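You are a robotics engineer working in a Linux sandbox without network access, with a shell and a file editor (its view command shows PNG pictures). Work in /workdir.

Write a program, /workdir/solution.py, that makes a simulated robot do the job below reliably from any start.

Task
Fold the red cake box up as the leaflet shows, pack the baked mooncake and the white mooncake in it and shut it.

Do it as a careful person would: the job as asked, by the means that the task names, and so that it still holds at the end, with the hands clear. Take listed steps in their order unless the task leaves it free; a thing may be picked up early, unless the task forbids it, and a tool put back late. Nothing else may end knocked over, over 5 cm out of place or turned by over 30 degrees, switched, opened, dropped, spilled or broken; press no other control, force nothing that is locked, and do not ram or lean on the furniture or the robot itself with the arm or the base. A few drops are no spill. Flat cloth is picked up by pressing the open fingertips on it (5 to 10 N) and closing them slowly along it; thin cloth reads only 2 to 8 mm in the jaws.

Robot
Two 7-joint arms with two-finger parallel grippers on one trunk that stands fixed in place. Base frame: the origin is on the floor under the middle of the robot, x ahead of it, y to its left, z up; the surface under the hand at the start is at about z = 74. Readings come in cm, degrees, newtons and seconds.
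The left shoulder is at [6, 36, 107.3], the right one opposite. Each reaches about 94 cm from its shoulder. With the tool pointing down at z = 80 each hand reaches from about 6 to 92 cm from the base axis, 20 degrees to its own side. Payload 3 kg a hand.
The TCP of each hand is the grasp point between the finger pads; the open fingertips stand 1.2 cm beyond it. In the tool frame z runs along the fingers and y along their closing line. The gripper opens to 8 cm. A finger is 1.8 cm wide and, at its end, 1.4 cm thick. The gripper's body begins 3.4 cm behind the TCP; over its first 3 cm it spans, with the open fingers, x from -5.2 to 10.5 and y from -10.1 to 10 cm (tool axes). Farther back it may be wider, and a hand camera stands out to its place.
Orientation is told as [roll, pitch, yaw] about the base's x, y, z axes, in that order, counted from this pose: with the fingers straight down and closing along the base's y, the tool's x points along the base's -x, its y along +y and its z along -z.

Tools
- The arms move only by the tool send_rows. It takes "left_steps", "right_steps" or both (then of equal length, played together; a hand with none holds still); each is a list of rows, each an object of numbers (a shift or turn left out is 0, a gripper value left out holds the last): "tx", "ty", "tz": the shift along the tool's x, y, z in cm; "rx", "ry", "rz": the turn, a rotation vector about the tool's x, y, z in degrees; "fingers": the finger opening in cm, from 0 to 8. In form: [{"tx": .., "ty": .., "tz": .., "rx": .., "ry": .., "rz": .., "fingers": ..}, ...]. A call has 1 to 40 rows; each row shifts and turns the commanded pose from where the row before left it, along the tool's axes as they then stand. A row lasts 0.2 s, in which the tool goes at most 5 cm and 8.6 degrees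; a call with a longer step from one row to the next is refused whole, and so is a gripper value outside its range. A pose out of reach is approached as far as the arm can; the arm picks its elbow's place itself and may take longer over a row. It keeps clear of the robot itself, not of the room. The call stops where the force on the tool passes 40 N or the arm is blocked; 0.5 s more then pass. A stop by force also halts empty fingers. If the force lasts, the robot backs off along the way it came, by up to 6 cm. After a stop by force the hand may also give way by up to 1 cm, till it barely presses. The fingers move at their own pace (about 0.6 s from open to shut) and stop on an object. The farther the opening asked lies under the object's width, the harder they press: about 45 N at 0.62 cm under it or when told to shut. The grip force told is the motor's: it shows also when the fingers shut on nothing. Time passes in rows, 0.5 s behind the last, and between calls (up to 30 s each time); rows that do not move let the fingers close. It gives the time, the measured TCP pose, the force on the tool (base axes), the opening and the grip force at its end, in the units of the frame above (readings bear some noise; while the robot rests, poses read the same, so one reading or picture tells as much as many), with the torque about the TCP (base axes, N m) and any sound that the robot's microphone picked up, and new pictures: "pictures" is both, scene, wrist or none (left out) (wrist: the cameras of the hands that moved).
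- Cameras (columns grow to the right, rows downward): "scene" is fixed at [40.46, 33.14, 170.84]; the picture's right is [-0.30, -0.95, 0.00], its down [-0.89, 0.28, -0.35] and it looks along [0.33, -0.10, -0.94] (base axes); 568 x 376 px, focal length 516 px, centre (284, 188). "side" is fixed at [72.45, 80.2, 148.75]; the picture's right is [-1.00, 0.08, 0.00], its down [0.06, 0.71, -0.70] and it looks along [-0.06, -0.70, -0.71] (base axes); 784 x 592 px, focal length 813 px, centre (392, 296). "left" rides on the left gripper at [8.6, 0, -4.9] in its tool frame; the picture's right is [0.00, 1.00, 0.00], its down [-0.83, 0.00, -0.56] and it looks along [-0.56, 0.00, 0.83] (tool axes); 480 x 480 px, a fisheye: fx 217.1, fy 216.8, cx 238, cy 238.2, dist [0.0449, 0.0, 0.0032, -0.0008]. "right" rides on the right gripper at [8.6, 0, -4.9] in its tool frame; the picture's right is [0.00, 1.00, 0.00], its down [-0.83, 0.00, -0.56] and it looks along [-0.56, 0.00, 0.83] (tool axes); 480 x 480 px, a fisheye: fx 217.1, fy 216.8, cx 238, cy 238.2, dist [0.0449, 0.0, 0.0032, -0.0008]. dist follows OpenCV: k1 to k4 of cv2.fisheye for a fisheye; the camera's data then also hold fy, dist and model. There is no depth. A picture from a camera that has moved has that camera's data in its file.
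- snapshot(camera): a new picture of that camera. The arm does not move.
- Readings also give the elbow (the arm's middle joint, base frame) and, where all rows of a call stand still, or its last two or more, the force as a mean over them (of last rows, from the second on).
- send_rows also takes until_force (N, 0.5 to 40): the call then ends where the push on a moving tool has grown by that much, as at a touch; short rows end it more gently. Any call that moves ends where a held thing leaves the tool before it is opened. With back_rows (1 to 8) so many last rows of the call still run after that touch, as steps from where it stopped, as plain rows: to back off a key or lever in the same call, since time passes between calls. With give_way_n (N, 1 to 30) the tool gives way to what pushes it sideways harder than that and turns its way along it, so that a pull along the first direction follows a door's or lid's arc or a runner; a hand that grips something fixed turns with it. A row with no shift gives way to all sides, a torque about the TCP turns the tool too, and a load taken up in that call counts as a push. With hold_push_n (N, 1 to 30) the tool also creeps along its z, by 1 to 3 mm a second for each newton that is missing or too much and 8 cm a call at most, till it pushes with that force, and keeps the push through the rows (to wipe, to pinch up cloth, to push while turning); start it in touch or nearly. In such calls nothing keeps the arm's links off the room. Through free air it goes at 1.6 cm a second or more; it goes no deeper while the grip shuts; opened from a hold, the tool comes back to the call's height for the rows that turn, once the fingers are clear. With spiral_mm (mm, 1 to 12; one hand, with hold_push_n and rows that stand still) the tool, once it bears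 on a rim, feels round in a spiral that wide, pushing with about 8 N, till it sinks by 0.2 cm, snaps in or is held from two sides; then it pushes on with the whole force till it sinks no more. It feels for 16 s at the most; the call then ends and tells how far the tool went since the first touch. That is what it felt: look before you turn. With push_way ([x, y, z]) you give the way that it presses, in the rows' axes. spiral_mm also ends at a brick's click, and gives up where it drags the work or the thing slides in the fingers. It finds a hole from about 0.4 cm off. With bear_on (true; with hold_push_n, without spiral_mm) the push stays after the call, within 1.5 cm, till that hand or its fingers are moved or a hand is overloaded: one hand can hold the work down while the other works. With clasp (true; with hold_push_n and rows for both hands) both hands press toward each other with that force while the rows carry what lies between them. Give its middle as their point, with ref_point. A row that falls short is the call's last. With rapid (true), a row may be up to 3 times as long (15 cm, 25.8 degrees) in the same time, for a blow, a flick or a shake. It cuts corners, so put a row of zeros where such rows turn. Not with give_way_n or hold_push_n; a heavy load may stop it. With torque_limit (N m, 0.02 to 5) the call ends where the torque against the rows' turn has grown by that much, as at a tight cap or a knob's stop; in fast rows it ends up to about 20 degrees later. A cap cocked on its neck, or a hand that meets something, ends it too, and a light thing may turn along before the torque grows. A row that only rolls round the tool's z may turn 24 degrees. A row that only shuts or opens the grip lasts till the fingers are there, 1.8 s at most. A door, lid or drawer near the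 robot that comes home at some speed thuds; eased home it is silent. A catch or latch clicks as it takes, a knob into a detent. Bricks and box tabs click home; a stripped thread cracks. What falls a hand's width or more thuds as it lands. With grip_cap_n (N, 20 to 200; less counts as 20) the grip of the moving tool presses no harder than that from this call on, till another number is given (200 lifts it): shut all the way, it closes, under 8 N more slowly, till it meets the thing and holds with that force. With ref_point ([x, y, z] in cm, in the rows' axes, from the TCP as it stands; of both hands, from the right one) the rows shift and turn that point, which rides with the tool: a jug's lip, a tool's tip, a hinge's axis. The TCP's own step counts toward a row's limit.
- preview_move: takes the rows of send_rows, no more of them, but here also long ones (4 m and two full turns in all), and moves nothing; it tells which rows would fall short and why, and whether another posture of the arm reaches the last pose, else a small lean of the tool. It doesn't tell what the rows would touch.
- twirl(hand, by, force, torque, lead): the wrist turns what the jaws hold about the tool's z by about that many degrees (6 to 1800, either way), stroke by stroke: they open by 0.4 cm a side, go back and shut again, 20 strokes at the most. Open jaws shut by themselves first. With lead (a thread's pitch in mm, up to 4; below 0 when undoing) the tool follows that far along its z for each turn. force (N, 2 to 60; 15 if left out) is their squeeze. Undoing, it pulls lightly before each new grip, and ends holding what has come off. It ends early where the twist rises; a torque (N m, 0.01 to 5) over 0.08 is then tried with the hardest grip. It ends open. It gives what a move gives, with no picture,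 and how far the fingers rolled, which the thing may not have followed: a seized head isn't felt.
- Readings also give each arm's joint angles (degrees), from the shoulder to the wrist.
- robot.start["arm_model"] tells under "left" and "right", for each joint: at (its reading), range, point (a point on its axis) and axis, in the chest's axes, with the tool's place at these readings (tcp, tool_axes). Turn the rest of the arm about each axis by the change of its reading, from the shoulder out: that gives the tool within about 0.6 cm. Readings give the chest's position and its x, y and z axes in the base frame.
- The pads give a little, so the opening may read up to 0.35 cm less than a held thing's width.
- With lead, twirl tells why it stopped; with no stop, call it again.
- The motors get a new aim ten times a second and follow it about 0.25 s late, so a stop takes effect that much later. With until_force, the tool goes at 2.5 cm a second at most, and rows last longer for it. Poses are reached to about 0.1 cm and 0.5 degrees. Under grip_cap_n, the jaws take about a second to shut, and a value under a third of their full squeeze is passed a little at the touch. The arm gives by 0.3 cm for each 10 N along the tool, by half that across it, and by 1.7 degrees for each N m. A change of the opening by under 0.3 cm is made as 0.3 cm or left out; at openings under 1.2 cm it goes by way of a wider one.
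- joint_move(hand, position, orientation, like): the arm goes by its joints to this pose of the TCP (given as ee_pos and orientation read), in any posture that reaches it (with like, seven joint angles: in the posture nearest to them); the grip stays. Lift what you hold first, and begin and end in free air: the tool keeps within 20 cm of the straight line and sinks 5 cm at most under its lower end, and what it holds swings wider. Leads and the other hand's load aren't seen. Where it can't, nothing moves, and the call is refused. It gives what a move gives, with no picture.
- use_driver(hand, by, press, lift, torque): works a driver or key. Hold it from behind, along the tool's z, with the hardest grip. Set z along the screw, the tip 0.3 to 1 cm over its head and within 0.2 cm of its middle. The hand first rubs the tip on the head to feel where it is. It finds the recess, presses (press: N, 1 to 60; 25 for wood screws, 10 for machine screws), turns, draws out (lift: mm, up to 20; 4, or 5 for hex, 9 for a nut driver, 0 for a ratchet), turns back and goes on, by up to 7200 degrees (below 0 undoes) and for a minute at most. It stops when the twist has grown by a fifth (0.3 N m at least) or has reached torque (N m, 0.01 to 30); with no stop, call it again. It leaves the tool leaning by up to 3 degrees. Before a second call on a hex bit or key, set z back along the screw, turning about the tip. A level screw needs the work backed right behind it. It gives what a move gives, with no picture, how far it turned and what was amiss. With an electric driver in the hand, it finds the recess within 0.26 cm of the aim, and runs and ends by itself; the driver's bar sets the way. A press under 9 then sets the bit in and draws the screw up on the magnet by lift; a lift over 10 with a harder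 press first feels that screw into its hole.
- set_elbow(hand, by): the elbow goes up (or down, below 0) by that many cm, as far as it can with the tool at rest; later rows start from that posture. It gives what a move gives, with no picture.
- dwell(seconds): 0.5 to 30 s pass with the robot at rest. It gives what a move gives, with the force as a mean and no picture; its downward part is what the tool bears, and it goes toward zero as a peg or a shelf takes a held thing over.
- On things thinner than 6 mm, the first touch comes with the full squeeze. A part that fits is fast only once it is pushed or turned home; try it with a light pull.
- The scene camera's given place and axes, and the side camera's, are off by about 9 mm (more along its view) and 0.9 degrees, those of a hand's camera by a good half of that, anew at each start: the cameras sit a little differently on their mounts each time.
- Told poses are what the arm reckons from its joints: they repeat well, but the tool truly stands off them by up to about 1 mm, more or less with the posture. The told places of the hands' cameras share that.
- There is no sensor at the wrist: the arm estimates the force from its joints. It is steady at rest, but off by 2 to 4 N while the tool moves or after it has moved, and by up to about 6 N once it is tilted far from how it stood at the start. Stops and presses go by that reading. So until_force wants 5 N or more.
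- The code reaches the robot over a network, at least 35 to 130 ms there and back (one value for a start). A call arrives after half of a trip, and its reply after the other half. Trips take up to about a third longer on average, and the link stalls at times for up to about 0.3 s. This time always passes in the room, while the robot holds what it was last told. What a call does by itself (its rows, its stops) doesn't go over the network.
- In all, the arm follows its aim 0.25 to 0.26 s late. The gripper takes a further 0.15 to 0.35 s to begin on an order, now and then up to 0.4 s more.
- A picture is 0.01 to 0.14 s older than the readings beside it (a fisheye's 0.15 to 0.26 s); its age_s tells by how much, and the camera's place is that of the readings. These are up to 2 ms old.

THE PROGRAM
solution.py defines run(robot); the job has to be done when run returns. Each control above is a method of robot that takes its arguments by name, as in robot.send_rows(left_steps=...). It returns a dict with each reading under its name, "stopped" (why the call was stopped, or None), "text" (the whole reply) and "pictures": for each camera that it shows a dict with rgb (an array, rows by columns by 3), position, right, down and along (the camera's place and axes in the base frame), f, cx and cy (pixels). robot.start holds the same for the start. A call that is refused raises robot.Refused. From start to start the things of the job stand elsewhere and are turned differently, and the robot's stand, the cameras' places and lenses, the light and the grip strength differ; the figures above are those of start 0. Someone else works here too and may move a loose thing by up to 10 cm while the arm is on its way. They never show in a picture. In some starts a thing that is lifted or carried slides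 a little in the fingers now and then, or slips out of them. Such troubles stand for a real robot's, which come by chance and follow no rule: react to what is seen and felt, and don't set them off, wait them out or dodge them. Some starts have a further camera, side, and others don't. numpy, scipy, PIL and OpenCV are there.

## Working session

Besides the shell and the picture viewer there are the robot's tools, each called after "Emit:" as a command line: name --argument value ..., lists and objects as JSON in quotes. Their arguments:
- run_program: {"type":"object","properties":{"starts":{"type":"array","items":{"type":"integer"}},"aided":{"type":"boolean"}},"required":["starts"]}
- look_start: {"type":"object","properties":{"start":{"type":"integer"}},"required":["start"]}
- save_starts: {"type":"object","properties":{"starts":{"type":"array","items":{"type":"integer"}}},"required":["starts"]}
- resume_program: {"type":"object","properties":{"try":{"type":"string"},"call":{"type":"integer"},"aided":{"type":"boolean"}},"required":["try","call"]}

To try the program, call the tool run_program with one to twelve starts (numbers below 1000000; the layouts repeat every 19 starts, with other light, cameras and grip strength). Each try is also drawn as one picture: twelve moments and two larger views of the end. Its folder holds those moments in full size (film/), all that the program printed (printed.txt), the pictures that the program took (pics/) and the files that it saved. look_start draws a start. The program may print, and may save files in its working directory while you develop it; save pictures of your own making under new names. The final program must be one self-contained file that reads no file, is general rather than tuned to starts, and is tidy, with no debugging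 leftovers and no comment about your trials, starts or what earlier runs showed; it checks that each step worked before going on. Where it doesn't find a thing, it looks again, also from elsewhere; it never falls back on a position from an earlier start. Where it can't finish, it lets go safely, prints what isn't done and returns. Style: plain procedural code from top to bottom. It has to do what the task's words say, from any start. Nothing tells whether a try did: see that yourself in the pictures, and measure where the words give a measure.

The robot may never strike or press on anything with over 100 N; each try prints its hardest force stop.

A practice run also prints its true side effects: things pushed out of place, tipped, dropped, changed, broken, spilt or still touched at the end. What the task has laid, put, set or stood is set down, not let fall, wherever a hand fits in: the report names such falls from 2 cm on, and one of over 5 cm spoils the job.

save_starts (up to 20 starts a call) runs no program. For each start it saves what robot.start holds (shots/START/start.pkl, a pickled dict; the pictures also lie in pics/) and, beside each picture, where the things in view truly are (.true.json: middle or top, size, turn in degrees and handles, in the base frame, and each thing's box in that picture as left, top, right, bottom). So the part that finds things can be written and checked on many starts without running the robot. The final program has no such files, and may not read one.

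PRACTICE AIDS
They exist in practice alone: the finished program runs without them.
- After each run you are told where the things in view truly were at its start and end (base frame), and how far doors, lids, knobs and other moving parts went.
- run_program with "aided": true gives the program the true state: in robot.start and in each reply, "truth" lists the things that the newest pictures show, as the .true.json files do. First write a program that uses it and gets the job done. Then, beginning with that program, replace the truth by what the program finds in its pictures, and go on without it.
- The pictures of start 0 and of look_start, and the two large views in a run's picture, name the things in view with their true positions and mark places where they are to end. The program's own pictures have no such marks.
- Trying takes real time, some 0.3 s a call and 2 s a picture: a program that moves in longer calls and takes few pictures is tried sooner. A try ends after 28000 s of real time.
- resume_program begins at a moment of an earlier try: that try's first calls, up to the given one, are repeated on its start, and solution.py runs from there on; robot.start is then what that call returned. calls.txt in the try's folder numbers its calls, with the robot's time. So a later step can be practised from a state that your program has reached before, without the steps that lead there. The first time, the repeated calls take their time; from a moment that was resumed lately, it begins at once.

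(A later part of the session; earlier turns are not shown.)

```bash
cd /workdir; for d in runs/060_start*; do echo -n "$(basename $d | sed s/start//): "; grep -E "^[0-9]+ t[0-9]+ (pinch|carry):" $d/log.txt | grep -v "w7\.[56]" | awk '{s=($0~/left the tool/)?"!":""; for(i=1;i<=NF;i++) if($i~/^w[0-9]/) printf "%s%s/%s%s ", ($3~/carry/?"c":""), substr($i,2), substr($(i+1),2), s}'; echo; done | cut -c1-330; python w/lf.py 060 1.0; grep -n -B3 -A3 -E "40 N|passed" runs/060_start98/log.txt | cut -c1-260 | head -30
```

```text
060_101: 5.30/2.6 5.30/2.6 c5.30/2.2 c5.30/2.3 c5.30/1.9 5.27/2.4 5.27/2.2 c5.27/2.6 c5.27/2.1 c5.27/2.0 
060_102: 5.25/2.2 5.25/1.7 c5.25/1.6 c5.25/1.8 c5.25/1.5 5.25/2.2 5.25/1.9 c5.25/2.2 c5.25/1.3 c5.25/1.7 
060_113: 5.20/1.5 5.20/1.3 5.36/0.0 5.36/0.0 5.16/1.2 5.16/1.9 5.20/1.0 5.20/0.4 5.12/2.4 5.12/2.8 c5.12/2.8 c5.12/2.8 c5.12/2.9 5.20/4.3 5.20/5.0 c5.20/4.9 c5.20/4.2 c5.20/4.4 
060_116: 5.26/1.9 5.26/3.0 c5.26/2.6 c5.26/3.0 c5.26/2.9 5.26/2.0 5.26/2.1 c5.26/1.9 c5.26/1.9 c5.26/2.3 
060_124: 5.28/2.3 5.28/2.0 c5.28/1.7 c5.28/2.2 c5.28/1.7 5.25/2.6 5.25/3.1 c5.25/2.5 c5.25/2.8 c5.25/2.4 
060_129: 5.25/2.2 5.25/1.9 c5.25/2.4 c5.25/1.8 c5.25/1.9 5.29/2.6 5.29/2.7 c5.29/1.8 c5.29/1.6 c5.29/2.0 
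060_131: 5.28/2.5 5.28/2.1 c5.28/2.5 c5.28/3.0 c5.25/2.4 5.21/2.3 5.21/2.2 c5.21/2.4 c5.21/2.9 c5.21/2.3 
060_98: 5.22/2.3 5.22/2.4 c5.22/2.0 c5.22/2.3 c5.22/1.8 5.25/2.6 5.25/2.5 c5.25/2.6 c5.25/2.9 c5.25/2.5 
060_start101
060_start102 [pick<pack -1.7 #347 elbow sw3] [pinch<pick<pack -1.7 #348 elbow sw3]
060_start113 [come_in<overfold -0.2 #97 cam sw6] [sweep_ear<fold_ears 0.3 #137 cam sw20] [pick<pack -0.6 #357 elbow sw3] [pinch<pick<pack -0.6 #358 elbow sw3]
060_start116
060_start124
060_start129 [come_in<overfold -0.6 #96 cam sw9] [come_in<overfold<fold_pair 0.6 #97 cam sw9] [sweep_ear<fold_ears 0.2 #141 cam sw7]
060_start131
060_start98
182-189 t441 roll:1016<roll_front |l 5.56 -4.13 2.47 F 0 0 3 w2.52 g1.7 |r -14.04 9.09 13.47 F -0 0 1 w3.60 g0.0 |box 52.2 25.4 y135 t0 fw=89 iw=61 
183-190 t443 roll:1016<roll_front |l 5.79 -4.15 2.42 F 2 1 6 w1.93 g6.8 |r -14.18 9.09 13.47 F -1 0 0 w3.60 g0.0 |box 52.1 25.5 y135 t0 iw=85 ls=89 rs=89 wt=82 
184-191 t445 roll_front:1032 |l 6.29 -4.21 2.40 F -0 2 5 w0.93 g16.9 |r -14.12 9.03 13.47 F -1 1 -1 w3.60 g0.1 |box 52.1 25.4 y135 t0 fw=90 iw=107 wt=73 
185:192 t446 roll_front:1035 |l 6.32 -4.21 1.80 F 0 1 3 w0.95 g16.8 |r -14.13 9.01 13.46 F -3 1 -0 w3.60 g0.0 iw=98 wt=82 heard: click, click / stopped in row 6 (left hand): the force on the tool passed its limit at 40 N (the readings are from after the stop);
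186-     joints ('left', [147, -30, -151, 141, -48, 19, -96], [50.6, 32.8, 75.8]) ('right', [37, 36, 1, 96, 24, 53, -111], [55.7, 9.0, 87.5])
187-193 t449 roll_front:1038 |l 6.11 -4.07 2.23 F 0 -0 -0 w2.05 g0.0 |r -14.13 9.16 13.46 F -2 1 -0 w3.60 g0.1 |box 52.2 25.5 y135 t0 iw=97 
188-194 t450 let_go:566<roll_front |l 6.04 -4.07 2.20 F -0 -0 0 w3.65 g0.1 |r -14.12 9.16 13.46 F -3 1 -0 w3.60 g0.0  
```

View /workdir/runs/060_start116/film.png

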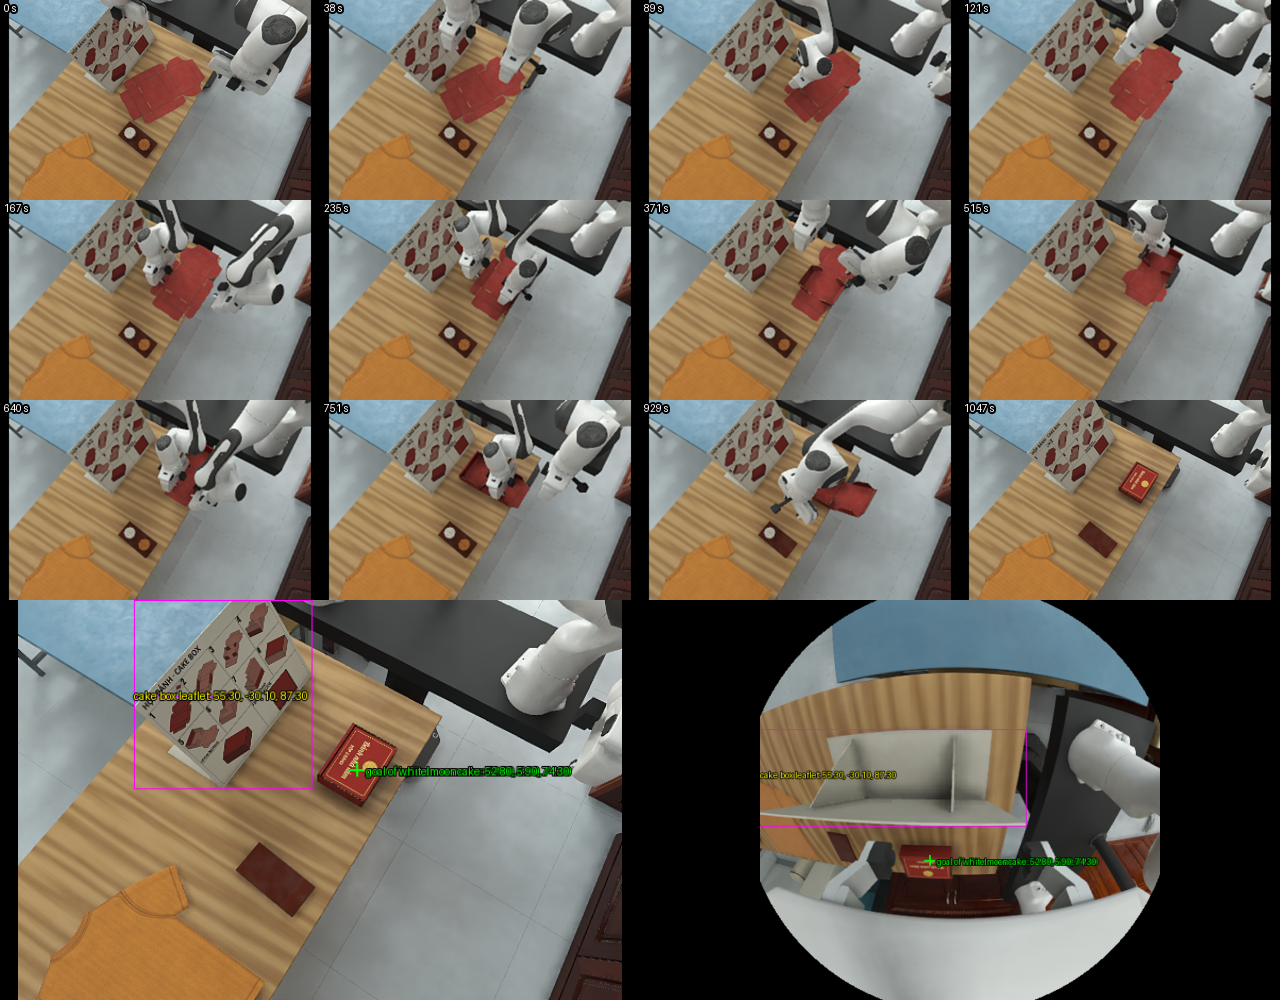

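```bash
cd /workdir; cat w/final.sh; wc s/*.py; cat s/a_head.py s/d_move.py
```

```text
#!/bin/sh
cd /workdir
cat s/a_head.py s/b_see.py s/c_find.py s/d_move.py s/e_look.py s/f_place.py s/g_fold.py s/h_pack.py > solution.py
python -m pyflakes solution.py 2>/dev/null; awk 'length > 120 {print "long line " NR}' solution.py
  100   530  3850 s/a_head.py
  230  1545 11427 s/b_see.py
   50   349  2672 s/c_find.py
  203  1174  8851 s/d_move.py
  110   628  4812 s/e_look.py
  132   818  5649 s/f_place.py
  275  1828 12658 s/g_fold.py
  280  1735 12460 s/h_pack.py
 1380  8607 62379 total
"""Folds the red cake box as its leaflet shows, packs the two mooncakes and shuts the lid.

Lengths are in cm and angles in degrees. The box's own frame has its origin in the middle of the floor panel,
u toward the front wall and v across. Flat panels get their first lift where they overhang the table's left edge.
"""
import cv2
import numpy as np
from scipy.ndimage import binary_fill_holes
from scipy.optimize import least_squares
from scipy.spatial.transform import Rotation as Rot

Z = np.array([0.0, 0.0, 1.0])
DOWN = np.diag([-1.0, 1.0, -1.0])
HANDS = ('left', 'right')
SIGN = {'left': 1, 'right': -1}
OTHER = {'left': 'right', 'right': 'left'}
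SHOULDER = {hand: np.array([6.0, 36.0 * SIGN[hand], 107.3]) for hand in HANDS}
TIP, FINGER_HALF, FINGER_THICK, HAND_LENGTH = 1.2, 0.87, 1.4, 21.0
BODY_CORNER = np.array([-5.1, 0.0, -4.55])
PAD, STIFFNESS = 0.35, 33.0

CARD, FLOOR_U, FLOOR_V, WALL, LID, SKIRT = 0.3, 6.65, 8.65, 4.82, 12.29, 3.95
EAR_U, WING_U, WING_V, FLAP_U = 6.32, -19.0, 8.2, -23.75
CAKES = ('baked', 'white')
CAKE_RADIUS, CAKE_HEIGHT, GRIP_RISE, BOARD = 2.7, 2.6, 0.55, 0.8
WOOD = np.array([160.0, 133.0, 94.0])


def both_sides(half):
    return half + [(a, -b) for a, b in reversed(half)]


# Each panel: its parent, a point on its crease, the way it points when flat, and its outline on the flat blank.
PANELS = {
    'floor': (None, (0, 0), (1, 0), both_sides([(-6.65, 8.65), (6.65, 8.65)])),
    'front': ('floor', (6.65, 0), (1, 0), both_sides([(6.65, 8.65), (11.46, 8.65)])),
    'top': ('front', (11.46, 0), (1, 0), both_sides([(11.46, 8.3), (12.16, 8.3)])),
    'inner': ('top', (12.16, 0), (1, 0), both_sides([(12.16, 8.3), (16.7, 8.15), (16.7, 6.4), (17.0, 6.4),
                                                     (17.0, 3.2), (16.7, 3.2)])),
    'back': ('floor', (-6.65, 0), (-1, 0), both_sides([(-6.65, 8.5), (-11.46, 8.5)])),
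    'lid': ('back', (-11.46, 0), (-1, 0), both_sides([(-11.46, 8.2), (-23.75, 8.2)])),
    'flap': ('lid', (-23.75, 0), (-1, 0), both_sides([(-23.75, 7.7), (-27.73, 6.6)])),
}
for sign in (1, -1):
    for name, parent, crease, way, shape in (
            ('side', 'floor', (0, 8.65), (0, 1), [(-6.32, 8.65), (-6.32, 13.44), (6.32, 13.44), (6.32, 8.65)]),
            ('front ear', ('side', sign), (6.32, 0), (1, 0),
             [(6.32, 8.95), (6.32, 13.25), (10.3, 13.25), (12.28, 12.3), (12.28, 8.95)]),
            ('back ear', ('side', sign), (-6.32, 0), (-1, 0),
             [(-6.32, 8.95), (-6.32, 13.25), (-10.0, 13.25), (-11.83, 12.4), (-11.83, 8.95)]),
            ('wing', 'lid', (0, 8.2), (0, 1),
             [(-23.15, 8.2), (-21.6, 12.16), (-16.6, 12.16), (-14.6, 11.2), (-13.0, 9.8), (-11.9, 8.2)])):
        mirror = np.array([1, sign])
        PANELS[name, sign] = parent, crease * mirror, way * mirror, shape * mirror

SIDES, WINGS = [('side', 1), ('side', -1)], [('wing', 1), ('wing', -1)]
EARS = [(kind, side) for kind in ('front ear', 'back ear') for side in (1, -1)]
FRONT, BACK = ['front', 'top', 'inner'], ['back', 'lid', 'flap']
CREASES = SIDES + EARS + FRONT + BACK + WINGS
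RANGES = {**dict.fromkeys(CREASES, (-40, 185)), 'back': (-15, 91), 'lid': (-25, 96), 'flap': (-25, 125)}

S = {}


class Trouble(Exception):
    pass


def unit(v):
    v = np.asarray(v, float)
    return v / np.linalg.norm(v)


def sin(deg):
    return np.sin(np.radians(deg))


def cos(deg):
    return np.cos(np.radians(deg))


def heading(deg):
    return np.array([cos(deg), sin(deg), 0.0])


def bearing(v):
    return np.degrees(np.arctan2(v[1], v[0]))


def wrap(deg):
    return (deg + 180) % 360 - 180


def rot(axis, deg):
    return Rot.from_rotvec(unit(axis) * np.radians(deg)).as_matrix()


def sweep(first, last, step):
    """Evenly spaced values after the first, up to the last."""
    return np.linspace(first, last, int(np.ceil(abs(last - first) / step)) + 1)[1:]


# ---------------------------------------------------------------- moving

def measured(hand):
    turn = Rot.from_euler('xyz', S['reply'][hand + '_orientation'], degrees=True).as_matrix()
    return np.array(S['reply'][hand + '_ee_pos'], float), turn @ DOWN


def force(hand):
    return np.array(S['reply'][hand + '_wrist_force'], float)


def jaws(hand):
    return S['reply'][hand + '_grip_width'], S['reply'][hand + '_gripper_force']


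def shifted(hand, shift):
    p, R = S['aim'][hand]
    return p + shift, R


def stance(camera, toward=None, lean=0.0):
    """Tool axes of a hand that points down, its camera to one side and its top leaning toward another."""
    x = unit(np.asarray(camera, float) * [1, 1, 0])
    upright = np.column_stack([x, np.cross(-Z, x), -Z])
    return upright if toward is None else rot(np.cross(Z, toward), lean) @ upright


def rows_for(hand, way, step, turn):
    """The rows that lead through these poses, each with the pose that it leaves."""
    p, R = S['aim'][hand]
    rows = []
    for q, Q, *width in way:
        spin = Rot.from_matrix(R.T @ Q).as_rotvec()
        n = max(1, int(np.ceil(max(np.linalg.norm(q - p) / step, np.degrees(np.linalg.norm(spin)) / turn))))
        shift = (q - p) / n
        for _ in range(n):
            values = *R.T @ shift, *np.degrees(spin / n), *np.clip(width, 0, 8)
            p, R = p + shift, R @ Rot.from_rotvec(spin / n).as_matrix()
            rows.append((dict(zip(('tx', 'ty', 'tz', 'rx', 'ry', 'rz', 'fingers'), map(float, values))), p, R))
    return rows


def attempt(ways, step=4.5, turn=8.3, **options):
    """Runs each hand through its poses (position, axes[, opening]). Gives what ended that early, or None."""
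    rows = {hand: rows_for(hand, way, step, turn) for hand, way in ways.items()}
    count = max(map(len, rows.values()))
    for mine in rows.values():
        mine += [({'tx': 0.0}, *mine[-1][1:])] * (count - len(mine))
    for first in range(0, count, 40):
        steps = {hand + '_steps': [row[0] for row in mine[first:first + 40]] for hand, mine in rows.items()}
        S['reply'] = S['robot'].send_rows(**steps, **options)
        S['clicks'] += (S['reply'].get('heard') or '').count('click')
        fault = S['reply']['stopped'] or ('out of reach' in S['reply']['text'] and 'a hand fell short') or None
        if fault:
            S['aim'].update({hand: measured(hand) for hand in ways})
            return fault
        S['aim'].update({hand: mine[first:first + 40][-1][1:] for hand, mine in rows.items()})
    return None


def move(ways, **options):
    fault = attempt(ways, **options)
    if fault:
        raise Trouble(fault)


def go(hand, way, **options):
    move({hand: way}, **options)


def wrist_turn(hand, p, R):
    """The camera's bearing, how far that is from the middle of the wrist's range, and the tool's lean."""
    lean = Rot.align_vectors([R[:, 2]], [-Z])[0]
    middle = bearing(p - SHOULDER[hand]) + 180 - 45 * SIGN[hand]
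    off = wrap(bearing(lean.inv().apply(R[:, 0])) - middle)
    return middle + off, off, lean.as_rotvec()


def stretch(hand, p, R):
    """How far the wrist is from the shoulder."""
    return np.linalg.norm(p - HAND_LENGTH * R[:, 2] - SHOULDER[hand])


def strain(hand, p, R):
    """How hard a pose is for the arm: 0 when easy, about 1 at its limits."""
    return max(abs(stretch(hand, p, R) - 58) / 21, abs(wrist_turn(hand, p, R)[1]) / 150)


def route(hand, q, Q, width, clear):
    """Up, across and down to a height over the table above the pose, with the wrist turning the way that it can."""
    p, R = S['aim'][hand]
    low = max(q[2], S['table'] + clear)
    a, b = (np.array([*point[:2], max(p[2], low)]) for point in (p, q))
    (first, _, lean0), (last, _, lean1) = wrist_turn(hand, a, R), wrist_turn(hand, b, Q)
    way = [(a + (b - a) * t, t) for t in (0, *sweep(0, 1, 1 / (1 + abs(last - first) / 40 + np.linalg.norm(b - a) / 20)))]
    poses = []
    for point, t in way + [(np.array([*q[:2], low]), 1)]:
        upright = stance(heading(first + (last - first) * t))
        leans = [Rot.from_rotvec((lean0 + (lean1 - lean0) * t) * k / 5).as_matrix() @ upright for k in range(6)]
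        poses.append((point, max(leans[::-1], key=lambda turn: min(stretch(hand, point, turn), 33)), width))
    return [poses[0][:2], *poses[1:]]


def twist(hand):
    """How far the upper arm or the forearm is rolled out of the plain posture."""
    return np.abs(S['reply'][hand + '_joint angles'])[[2, 4]].max()


def straighten(hand, p, R, inward=0.0):
    """Brings the arm by its joints to a pose in free air, if it can: with the elbow up, or swung inward that far."""
    like = [-SIGN[hand] * bearing(p - SHOULDER[hand]), 0, 0, 135, 0, 55, SIGN[hand] * wrist_turn(hand, p, R)[1] - 45]
    like += inward * np.array([1.5, 0, -1.8, 0, 1.65, 0, -0.9])
    turn = Rot.from_matrix(R @ DOWN).as_euler('xyz', degrees=True)
    try:
        S['reply'] = S['robot'].joint_move(hand=hand, position=list(map(float, p)), like=list(map(float, like)),
                                           orientation=list(map(float, turn)))
        S['aim'][hand] = measured(hand)
    except S['robot'].Refused:
        pass


def travel(goals, clear=10.0):
    """Brings hands to their poses (position, axes, opening) over the things, feeling for the last of the way down."""
    high = clear > 25
    if len(goals) > 1 or high:
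        attempt({hand: route(hand, *goal, clear)[:1] for hand, goal in goals.items()})
    for hand in sorted(goals, key=lambda h: -np.linalg.norm((goals[h][0] - S['aim'][OTHER[h]][0])[:2])):
        for tries_left in (2, 1, 0):
            if high and (twist(hand) > 75 or tries_left < 2):
                straighten(hand, *goals[hand][:2])
            way = route(hand, *goals[hand], clear)
            fault = attempt({hand: way + way[-1:] * 2})
            if not fault or (high and np.linalg.norm(measured(hand)[0] - goals[hand][0]) < 3):
                break
            if S['reply']['stopped'] or not tries_left:
                raise Trouble(fault)
            if 'stretched' in S['reply']['text']:
                attempt({hand: [shifted(hand, (way[-1][0][2] - S['aim'][hand][0][2]) * Z)]}, until_force=10)
        S['aim'][hand] = measured(hand)
        if way[-1][0][2] > goals[hand][0][2] + 0.1 or not np.allclose(way[-1][1], goals[hand][1]):
            go(hand, [goals[hand]], until_force=12)
        if high and twist(hand) > 20:
            straighten(hand, *goals[hand][:2])


def rest_pose(hand):
    """A place high up on the hand's own side, out of the other's way."""
    aside = max(SIGN[hand] * S['box']['y'] + 36, 40)
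    return np.array([42, SIGN[hand] * aside, S['table'] + 35]), stance(SIGN[hand] * heading(90)), 8.0


def tip_corners(R, width):
    return np.array([[x * FINGER_HALF, y * (width / 2 + t), TIP]
                     for x in (-1, 1) for y in (-1, 1) for t in (0, FINGER_THICK)]) @ R.T


def tip_at(point, R, width):
    """The pose at which the middle of the fingertips' lowest edge is at the point."""
    corners = tip_corners(R, width)
    return point - corners[corners[:, 2] < corners[:, 2].min() + 0.02].mean(0), R, width


def hold(hand, point, R, width, newtons, clear=10.0):
    """Presses the open fingertips on the card at a point."""
    p = tip_at(point, R, width)[0]
    travel({hand: (p + 0.7 * Z, R, width)}, clear)
    idle = force(hand)[2]
    go(hand, [(p - newtons / STIFFNESS * Z, R)], step=0.4)
    for _ in range(2):
        missing = newtons - (force(hand)[2] - idle)
        if missing > 2.5:
            go(hand, [shifted(hand, -min(missing, 12) / STIFFNESS * Z)])
    if force(hand)[2] - idle < newtons / 2:
        raise Trouble('the %s hand found no card to hold down' % hand)


def lift(hands, height=7.0):
    move({hand: [shifted(hand, 1.2 * Z)] for hand in hands}, step=0.6)
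    move({hand: [shifted(hand, (height - 1.2) * Z)] for hand in hands})


def let_go(hand, width=3.6):
    p, R = measured(hand)
    attempt({hand: [(p, R)] + [(p, R, width)] * 4})
    go(hand, [(p - 4.5 * R[:, 2], R, width)], step=1.5)


def retreat():
    """Opens the jaws where they grip, draws both hands back and up, and rests them."""
    for hand in HANDS:
        p, R = measured(hand)
        width, grip = jaws(hand)
        attempt({hand: [(S['aim'][hand][0], R, min(width + 2.5, 8) if grip > 1 and width > 0.1 else width)] * 4})
        if p[2] < S['table'] + 20:
            back = -3 * R[:, 2] if p[2] > S['table'] + 1 else 3 * S['out']
            attempt({hand: [(p + back, R), (p + back + 6 * Z, R), (p + back + 9 * Z + 6 * SIGN[hand] * S['out'], R)]},
                    step=1.5)
    attempt({hand: route(hand, *rest_pose(hand), 35)[:1] for hand in HANDS})
    for hand in HANDS:
        straighten(hand, *rest_pose(hand)[:2])
        attempt({hand: route(hand, *rest_pose(hand), 35)})
```

```bash
cd /workdir; cat s/h_pack.py
```

```text
# ---------------------------------------------------------------- packing

def reaching(hand, p):
    """The hand's most upright stance, its camera on the far side, in which the arm gets to that point."""
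    outward = unit((p - SHOULDER[hand]) * [1, 1, 0])
    for lean in range(0, 45, 2):
        R = stance(outward, -outward, lean)
        if np.linalg.norm(p - HAND_LENGTH * R[:, 2] - 8.8 * R[:, 0] - SHOULDER[hand]) < 71.2:
            break
    return R, lean


def view_of(hand, p):
    """A picture from high over a point. The right elbow is swung inward, to stay clear of the leaflet from here on."""
    outward, short = unit((p - SHOULDER[hand]) * [1, 1, 0]), np.clip(reach(hand, p) - 55, 0, 14)
    place = np.array([*p[:2], S['table'] + 22]) - short * outward
    travel({hand: (place, stance(outward, -outward, 1.4 * short), 7.5)}, 22)
    if hand == 'right':
        straighten(hand, *S['aim'][hand], 18)
        attempt({hand: [S['aim'][hand]] * 2})
    return picture(hand)


def find_cake(cake):
    """Where the cake is now, seen from above by the nearer hand, which stays there; and that hand."""
    guess = S['cakes'][cake]
    for wide in (False, True, True):
        if wide:
            travel({hand: rest_pose(hand) for hand in HANDS}, 35)
            guess = spot_cake(picture('scene'), cake, guess, 45)[1]
        hand = min(HANDS, key=lambda h: reach(h, guess) - 0.7 * SIGN[h])
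        travel({OTHER[hand]: rest_pose(OTHER[hand])}, 28)
        view = view_of(hand, guess)
        score, place = spot_cake(view, cake, guess, 14)
        if score > 0.5:
            S['cakes'][cake] = spot_cake(view, cake, place, 2, footing(view, place))[1]
            return hand
    raise Trouble('the %s mooncake is not to be seen' % cake)


def footing(view, place):
    """How high over the table a cake stands there: on its board, on the bare table or on the box's floor."""
    ring = np.array([[place[:2] + 3.9 * heading(angle)[:2] for angle in range(0, 360, 10)]])
    if inside_box(place):
        return CARD
    return 0.0 if is_wood(colours(view, ring)).mean() > 0.7 else BOARD


def inside_box(place):
    u, v = axes()
    return abs((place - at(0)) @ u) < 4 and abs((place - at(0)) @ v) < 6.3


def pinch(hand):
    """Shuts the jaws lightly on the cake, each time from wide open and a little farther, till they hold it.

    They would press hard if the opening asked lay a millimetre under the cake's width. So each order is followed
    at once by one that is a little wider, by less than the jaws can follow."""
    (p, R), width = S['aim'][hand], 2 * CAKE_RADIUS - 0.2
    for _ in range(10):
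        attempt({hand: [(p + 0.01 * Z, R, width), (p, R, width + 0.13)] + [(p, R)] * 6}, grip_cap_n=200)
        before = jaws(hand)[1]
        attempt({hand: [(p, R)] * 2})
        opening, squeeze = jaws(hand)
        if squeeze > 1.3 and squeeze + before > 3.4:
            return
        attempt({hand: [(p, R, 7.6)] * 5})
        width -= 0.1 if squeeze < 1.2 and opening < width + 0.12 else 0.02
    raise Trouble('the jaws did not meet the cake')


def holding(hand, cake):
    """Whether the jaws feel the cake or the hand's camera shows it between them."""
    if jaws(hand)[1] > 1.1:
        return True
    p = measured(hand)[0]
    return looks_like(cake, colours(picture(hand), grid(p, 1.2, 0.2), p[2] - S['table'])).mean() > 0.7


def pick(hand, cake):
    """Takes the cake a little above its middle, and gives the hand's lean."""
    for _ in range(3):
        place = S['cakes'][cake]
        R, lean = reaching(hand, place + GRIP_RISE * Z)
        p = place + GRIP_RISE * Z - PAD * R[:, 2]
        travel({hand: (p - 6 * R[:, 2], R, 7.6)}, 7)
        score, seen = spot_cake(picture(hand), cake, place, 11, place[2] - S['table'] - CAKE_HEIGHT / 2)
        if score < 0.45:
            break
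        S['cakes'][cake], p = seen, p + seen - place
        if np.linalg.norm(seen - place) < 1.2:
            fault = attempt({hand: [(p - 4 * R[:, 2], R), (p, R)]}, until_force=8)
            if fault and np.linalg.norm(measured(hand)[0] - p) > 1.1:
                raise Trouble(fault)
            pinch(hand)
            return lean
    raise Trouble('the %s mooncake is not where it was' % cake)


def carry(hand, cake, p, R, height):
    """Carries the held cake to a pose, at that height over the table."""
    for leg, step in ((slice(0, 1), 1.2), (slice(1, None), 2.5), (slice(0, 0), 1.0)):
        for tries_left in (3, 2, 1, 0):
            fault = attempt({hand: [pose[:2] for pose in route(hand, p, R, 0, height)[leg]] or [(p, R)]}, step, turn=5)
            if not holding(hand, cake):
                raise Trouble('the %s mooncake has slipped out of the jaws' % cake)
            if not fault:
                break
            if not tries_left:
                raise Trouble(fault)


def set_down(hand, cake, slot, tilt):
    """Takes the held cake just over the walls, sets it on its far edge, rolls it flat and lets go."""
    far = side_toward(S['along']) * axes()[1]
    R, start = stance(far, -far, min(tilt, 6)), S['aim'][hand]
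    height = CAKE_HEIGHT / 2 + GRIP_RISE

    def rolled(angle):
        pads = slot + (CAKE_RADIUS * (1 - cos(angle)) + height * sin(angle)) * far
        return pads + (CAKE_RADIUS * sin(angle) + height * cos(angle)) * Z - PAD * R[:, 2], R

    first = max(tilt - 6, 0)
    p = rolled(first)[0]
    clear = p[2] - S['table'] + WALL + 1.5
    try:
        carry(hand, cake, p + 0.5 * Z, R, clear)
        attempt({hand: [rolled(angle) for angle in (first, *sweep(first, 0, 4))]}, step=0.25)
    except Trouble:
        if holding(hand, cake):
            carry(hand, cake, *start, clear)
        raise
    attempt({hand: [(*S['aim'][hand], 6.2)] * 5})
    go(hand, [(S['aim'][hand][0] + 8 * Z, R, 6.2)], step=1.5)


def packed_place(cake):
    """Where the last look shows the cake in the box, or None."""
    score, place = max((spot_cake(view, cake, at(0), 12, CARD) for view in S['views']), key=lambda pair: pair[0])
    return place if score > 0.4 and inside_box(place) else None


def pack(cake):
    if packed_place(cake) is None:
        hand = find_cake(cake)
        taken = [(place - at(0)) @ axes()[1] for place in S['packed'].values()]
        slot = at(-0.17, -3.6 * (np.sign(taken[0]) if taken else side_toward(S['along'])), CARD)
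        set_down(hand, cake, slot, pick(hand, cake))
        look()
    place = packed_place(cake)
    if place is None:
        raise Trouble('the %s mooncake is not in the box' % cake)
    S['packed'][cake] = place
    del S['cakes'][cake]


# ---------------------------------------------------------------- shutting

def backer(back, lid, lean, distance):
    """The pose at which the corner of the hand's body bears on the lid's outside, that far from its hinge."""
    u = axes()[0]
    R = stance(-u, -u, lean)
    corner = lid_point(back, lid, distance) - CARD / 2 * (u * sin(back + lid) + Z * cos(back + lid))
    return corner - R @ BODY_CORNER, R


def backed(lid, lean=0.0):
    """As backer, with the fingers against the upright back wall as well."""
    overhang = -BODY_CORNER[0] - FINGER_HALF
    return backer(90, lid, lean, (overhang - 0.2 * cos(lean) + CARD / 2 * cos(lid + lean)) / sin(lid + lean))


def tucker(lid, flap, lean):
    """The pose at which the fingertips, kept over the front wall's top, hold the flap at that angle to the lid."""
    u, slope, hinge = axes()[0], 90 - lid - flap, lid_point(90, lid, LID)
    gap = CARD / 2 + 2 * FINGER_HALF * max(0, sin(slope + 90 - lean))
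    length = min(2.4, hinge[2] - S['table'] - 5.9)
    edge = hinge + length * (u * cos(slope) + Z * sin(slope)) + gap * (Z * cos(slope) - u * sin(slope))
    return edge_at(edge, u, lean)


def tuck():
    """The left hand swings the back wall and the lid over while the right holds the front and then tucks the flap in."""
    hang_lid(1.3, 9)
    u = axes()[0]
    stand_by('left')
    hold('right', at(7.3, 0, 4.62), stance(u, u, 45), 8, 17)
    first = min(lid_rise(), 55) - 15
    beyond = (model(S['box'])[1] @ u).min() - 4.3 - backer(first, 0, 52, 6)[0] @ u
    come_in('left', backer(first, 0, 52, 6), beyond * u, 6)
    go('left', [backer(back, 3, np.interp(back, [40, 90], [52, 20]), 6) for back in sweep(first, 90, 5)], step=1.2)
    go('left', [backer(90, 18, 12, 6), backer(90, 28, 8, 5.8)], step=0.5)
    S['box'].update(back=88, lid=92, flap=87)
    idle = force('left')[2]
    go('left', [backed(42), backed(52), backed(63, -3)], step=0.3)
    if force('left')[2] > idle + 17:
        raise Trouble("the lid's wings do not go in")
    go('right', [shifted('right', 0.8 * Z + 0.3 * u), edge_at(at(10, 0, 8.5), u, 48)], step=0.6)
    go('right', [edge_at(at(10, 0, 11.3), u, 48), tucker(63, 32, 48)], step=1.5)
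    go('right', [tucker(63, flap, np.interp(flap, [60, 107], [48, 22])) for flap in (*sweep(32, 108, 4), 108, 108)],
       step=0.4, turn=4)
    idle = force('left')[2]
    for lid, flap in ((67, 108), (71, 109), (75, 108), (79, 102), (82, 95)):
        p, R = backed(lid, -6)
        for ease in (0, 0.12, 0.25):
            S['aim']['left'] = measured('left')
            move({'left': [(p - ease * u, R)], 'right': [tucker(lid, flap, 22)]}, step=0.3)
            if force('left')[2] < idle + 17:
                break
        else:
            raise Trouble('the flap does not go in behind the front wall')
    go('right', [shifted('right', 2.5 * u + 0.5 * Z), shifted('right', 2.5 * u + 3.5 * Z)], step=1)
    attempt({'right': [edge_at(at(4, 0, 9), u, 28)]}, step=1)


def shut():
    """Tucks the flap in, unless it is in, presses the lid home and pushes the box away from the table's edge."""
    tucked = S['box']['back'] + S['box']['lid'] > 160
    u = axes()[0]
    if tucked:
        travel({'left': rest_pose('left'), 'right': (*edge_at(at(4, 0, 10), u, 28), 8.0)})
    else:
        tuck()
    attempt({'right': [edge_at(at(4, 0, 5.6), u, 28)]}, step=0.3, until_force=14)
    go('right', [shifted('right', 0.8 * Z), shifted('right', 7 * Z + 3 * u), shifted('right', 9 * Z + 8 * u)], step=0.8)
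    if not tucked:
        go('left', [shifted('left', 4.5 * u)], step=0.5)
        S['box'] = placed(at(4.5), S['box']['yaw'])
        go('left', [shifted('left', 3 * Z - 0.5 * u), shifted('left', 10 * Z - 8 * u)], step=1)
    S['box'].update(back=88, lid=92, flap=87)
    look(*BACK)
    if S['box']['back'] + S['box']['lid'] < 168 or any(packed_place(cake) is not None for cake in CAKES):
        raise Trouble('the lid does not stay shut')


# ---------------------------------------------------------------- the job

# Each step: what it does, how, and the creases that may stand at any angle when it has gone wrong.
STEPS = (('finding the blank', survey, None),
         ('folding the sides up', fold_sides, SIDES + EARS),
         ('folding the ears in', fold_ears, SIDES + EARS),
         ('rolling the front wall over', roll_front, SIDES + ['front']),
         ("folding the lid's wings up", fold_wings, WINGS),
         ("folding the lid's flap up", fold_flap, ['flap']),
         ('raising the back wall', raise_back, BACK),
         ('packing the baked mooncake', lambda: pack('baked'), BACK),
         ('packing the white mooncake', lambda: pack('white'), BACK),
         ('shutting the lid', shut, BACK))


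def carry_out(step, creases):
    """Does a step, trying again from a new look after any trouble. Gives the last trouble if it never worked."""
    fault = None
    for _ in range(3):
        try:
            if fault and creases:
                look(*creases)
            step()
            return None
        except (Trouble, ValueError, S['robot'].Refused) as trouble:
            fault = str(trouble)
            retreat()
    return fault


def run(robot):
    S.update(robot=robot, reply=robot.start, table=74.0, mounts={}, gains={}, cakes={}, packed={}, clicks=0)
    S.update(out=heading(90), along=heading(0), edge=np.inf, folds={name: 0.0 for name in CREASES})
    S['aim'] = {hand: measured(hand) for hand in HANDS}
    S['box'] = {'x': 55.0, 'y': 0.0, 'yaw': 0.0, **S['folds']}
    for number, (_, step, creases) in enumerate(STEPS):
        fault = carry_out(step, creases)
        if fault:
            print('Not done: %s (%s).' % (', '.join(name for name, *_ in STEPS[number:]), fault))
            break
    else:
        print('The box is folded, packed and shut.')
    attempt({hand: route(hand, *rest_pose(hand), 35) for hand in HANDS})
```

```bash
cd /workdir; cat w/jt.py | head -40; ls | head -50; ls runs 2>/dev/null | tail -12
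```

```text
import sys,re
d,a,b,h=sys.argv[1],int(sys.argv[2]),int(sys.argv[3]),sys.argv[4]; sys.argv=sys.argv[:1]
import numpy as np; sys.path.insert(0,'/workdir/w'); import body as B
L={l.split()[0]:l.split()[2] for l in open('/workdir/runs/%s/log.txt'%d) if l[0].isdigit() and len(l.split())>2}
for blk in open('/workdir/runs/%s/texts.txt'%d).read().split('--- ')[1:]:
    n=int(blk.split()[0])
    if a<=n<=b:
        g=lambda k: [float(x) for x in re.search(h+k+r'[^\[]*\[([^\]]*)\]',blk).group(1).split(',')]
        j=np.array(g('.joint')); print(n,L.get(str(n),'')[:28],np.round(j).astype(int).tolist(),'sw %.0f'%B.swivel(h,B.chain(h,j)[0]),g('_ee_pos'),'el',g('_elbow'))
pics
runs
s
shots
solution.py
start0
w
058_start9
059_start1
059_start16
059_start9
060_start101
060_start102
060_start113
060_start116
060_start124
060_start129
060_start131
060_start98
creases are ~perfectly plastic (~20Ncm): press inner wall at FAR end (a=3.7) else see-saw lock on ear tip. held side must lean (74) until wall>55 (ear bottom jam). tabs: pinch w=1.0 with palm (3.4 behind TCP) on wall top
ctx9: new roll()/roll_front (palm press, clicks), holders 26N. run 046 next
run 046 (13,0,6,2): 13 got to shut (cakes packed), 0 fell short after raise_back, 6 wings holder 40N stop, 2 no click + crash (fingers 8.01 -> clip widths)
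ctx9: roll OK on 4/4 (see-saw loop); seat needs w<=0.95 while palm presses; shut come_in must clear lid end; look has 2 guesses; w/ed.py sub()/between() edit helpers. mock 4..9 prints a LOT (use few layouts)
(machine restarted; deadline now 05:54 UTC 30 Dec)
run 047 (13,0,7,2): start 7 FULL SUCCESS. 13: tuck failed + retry bent flap back; 0: baked slipped out over box (7cm fall), fell short; 2: white cake out of reach for left
```

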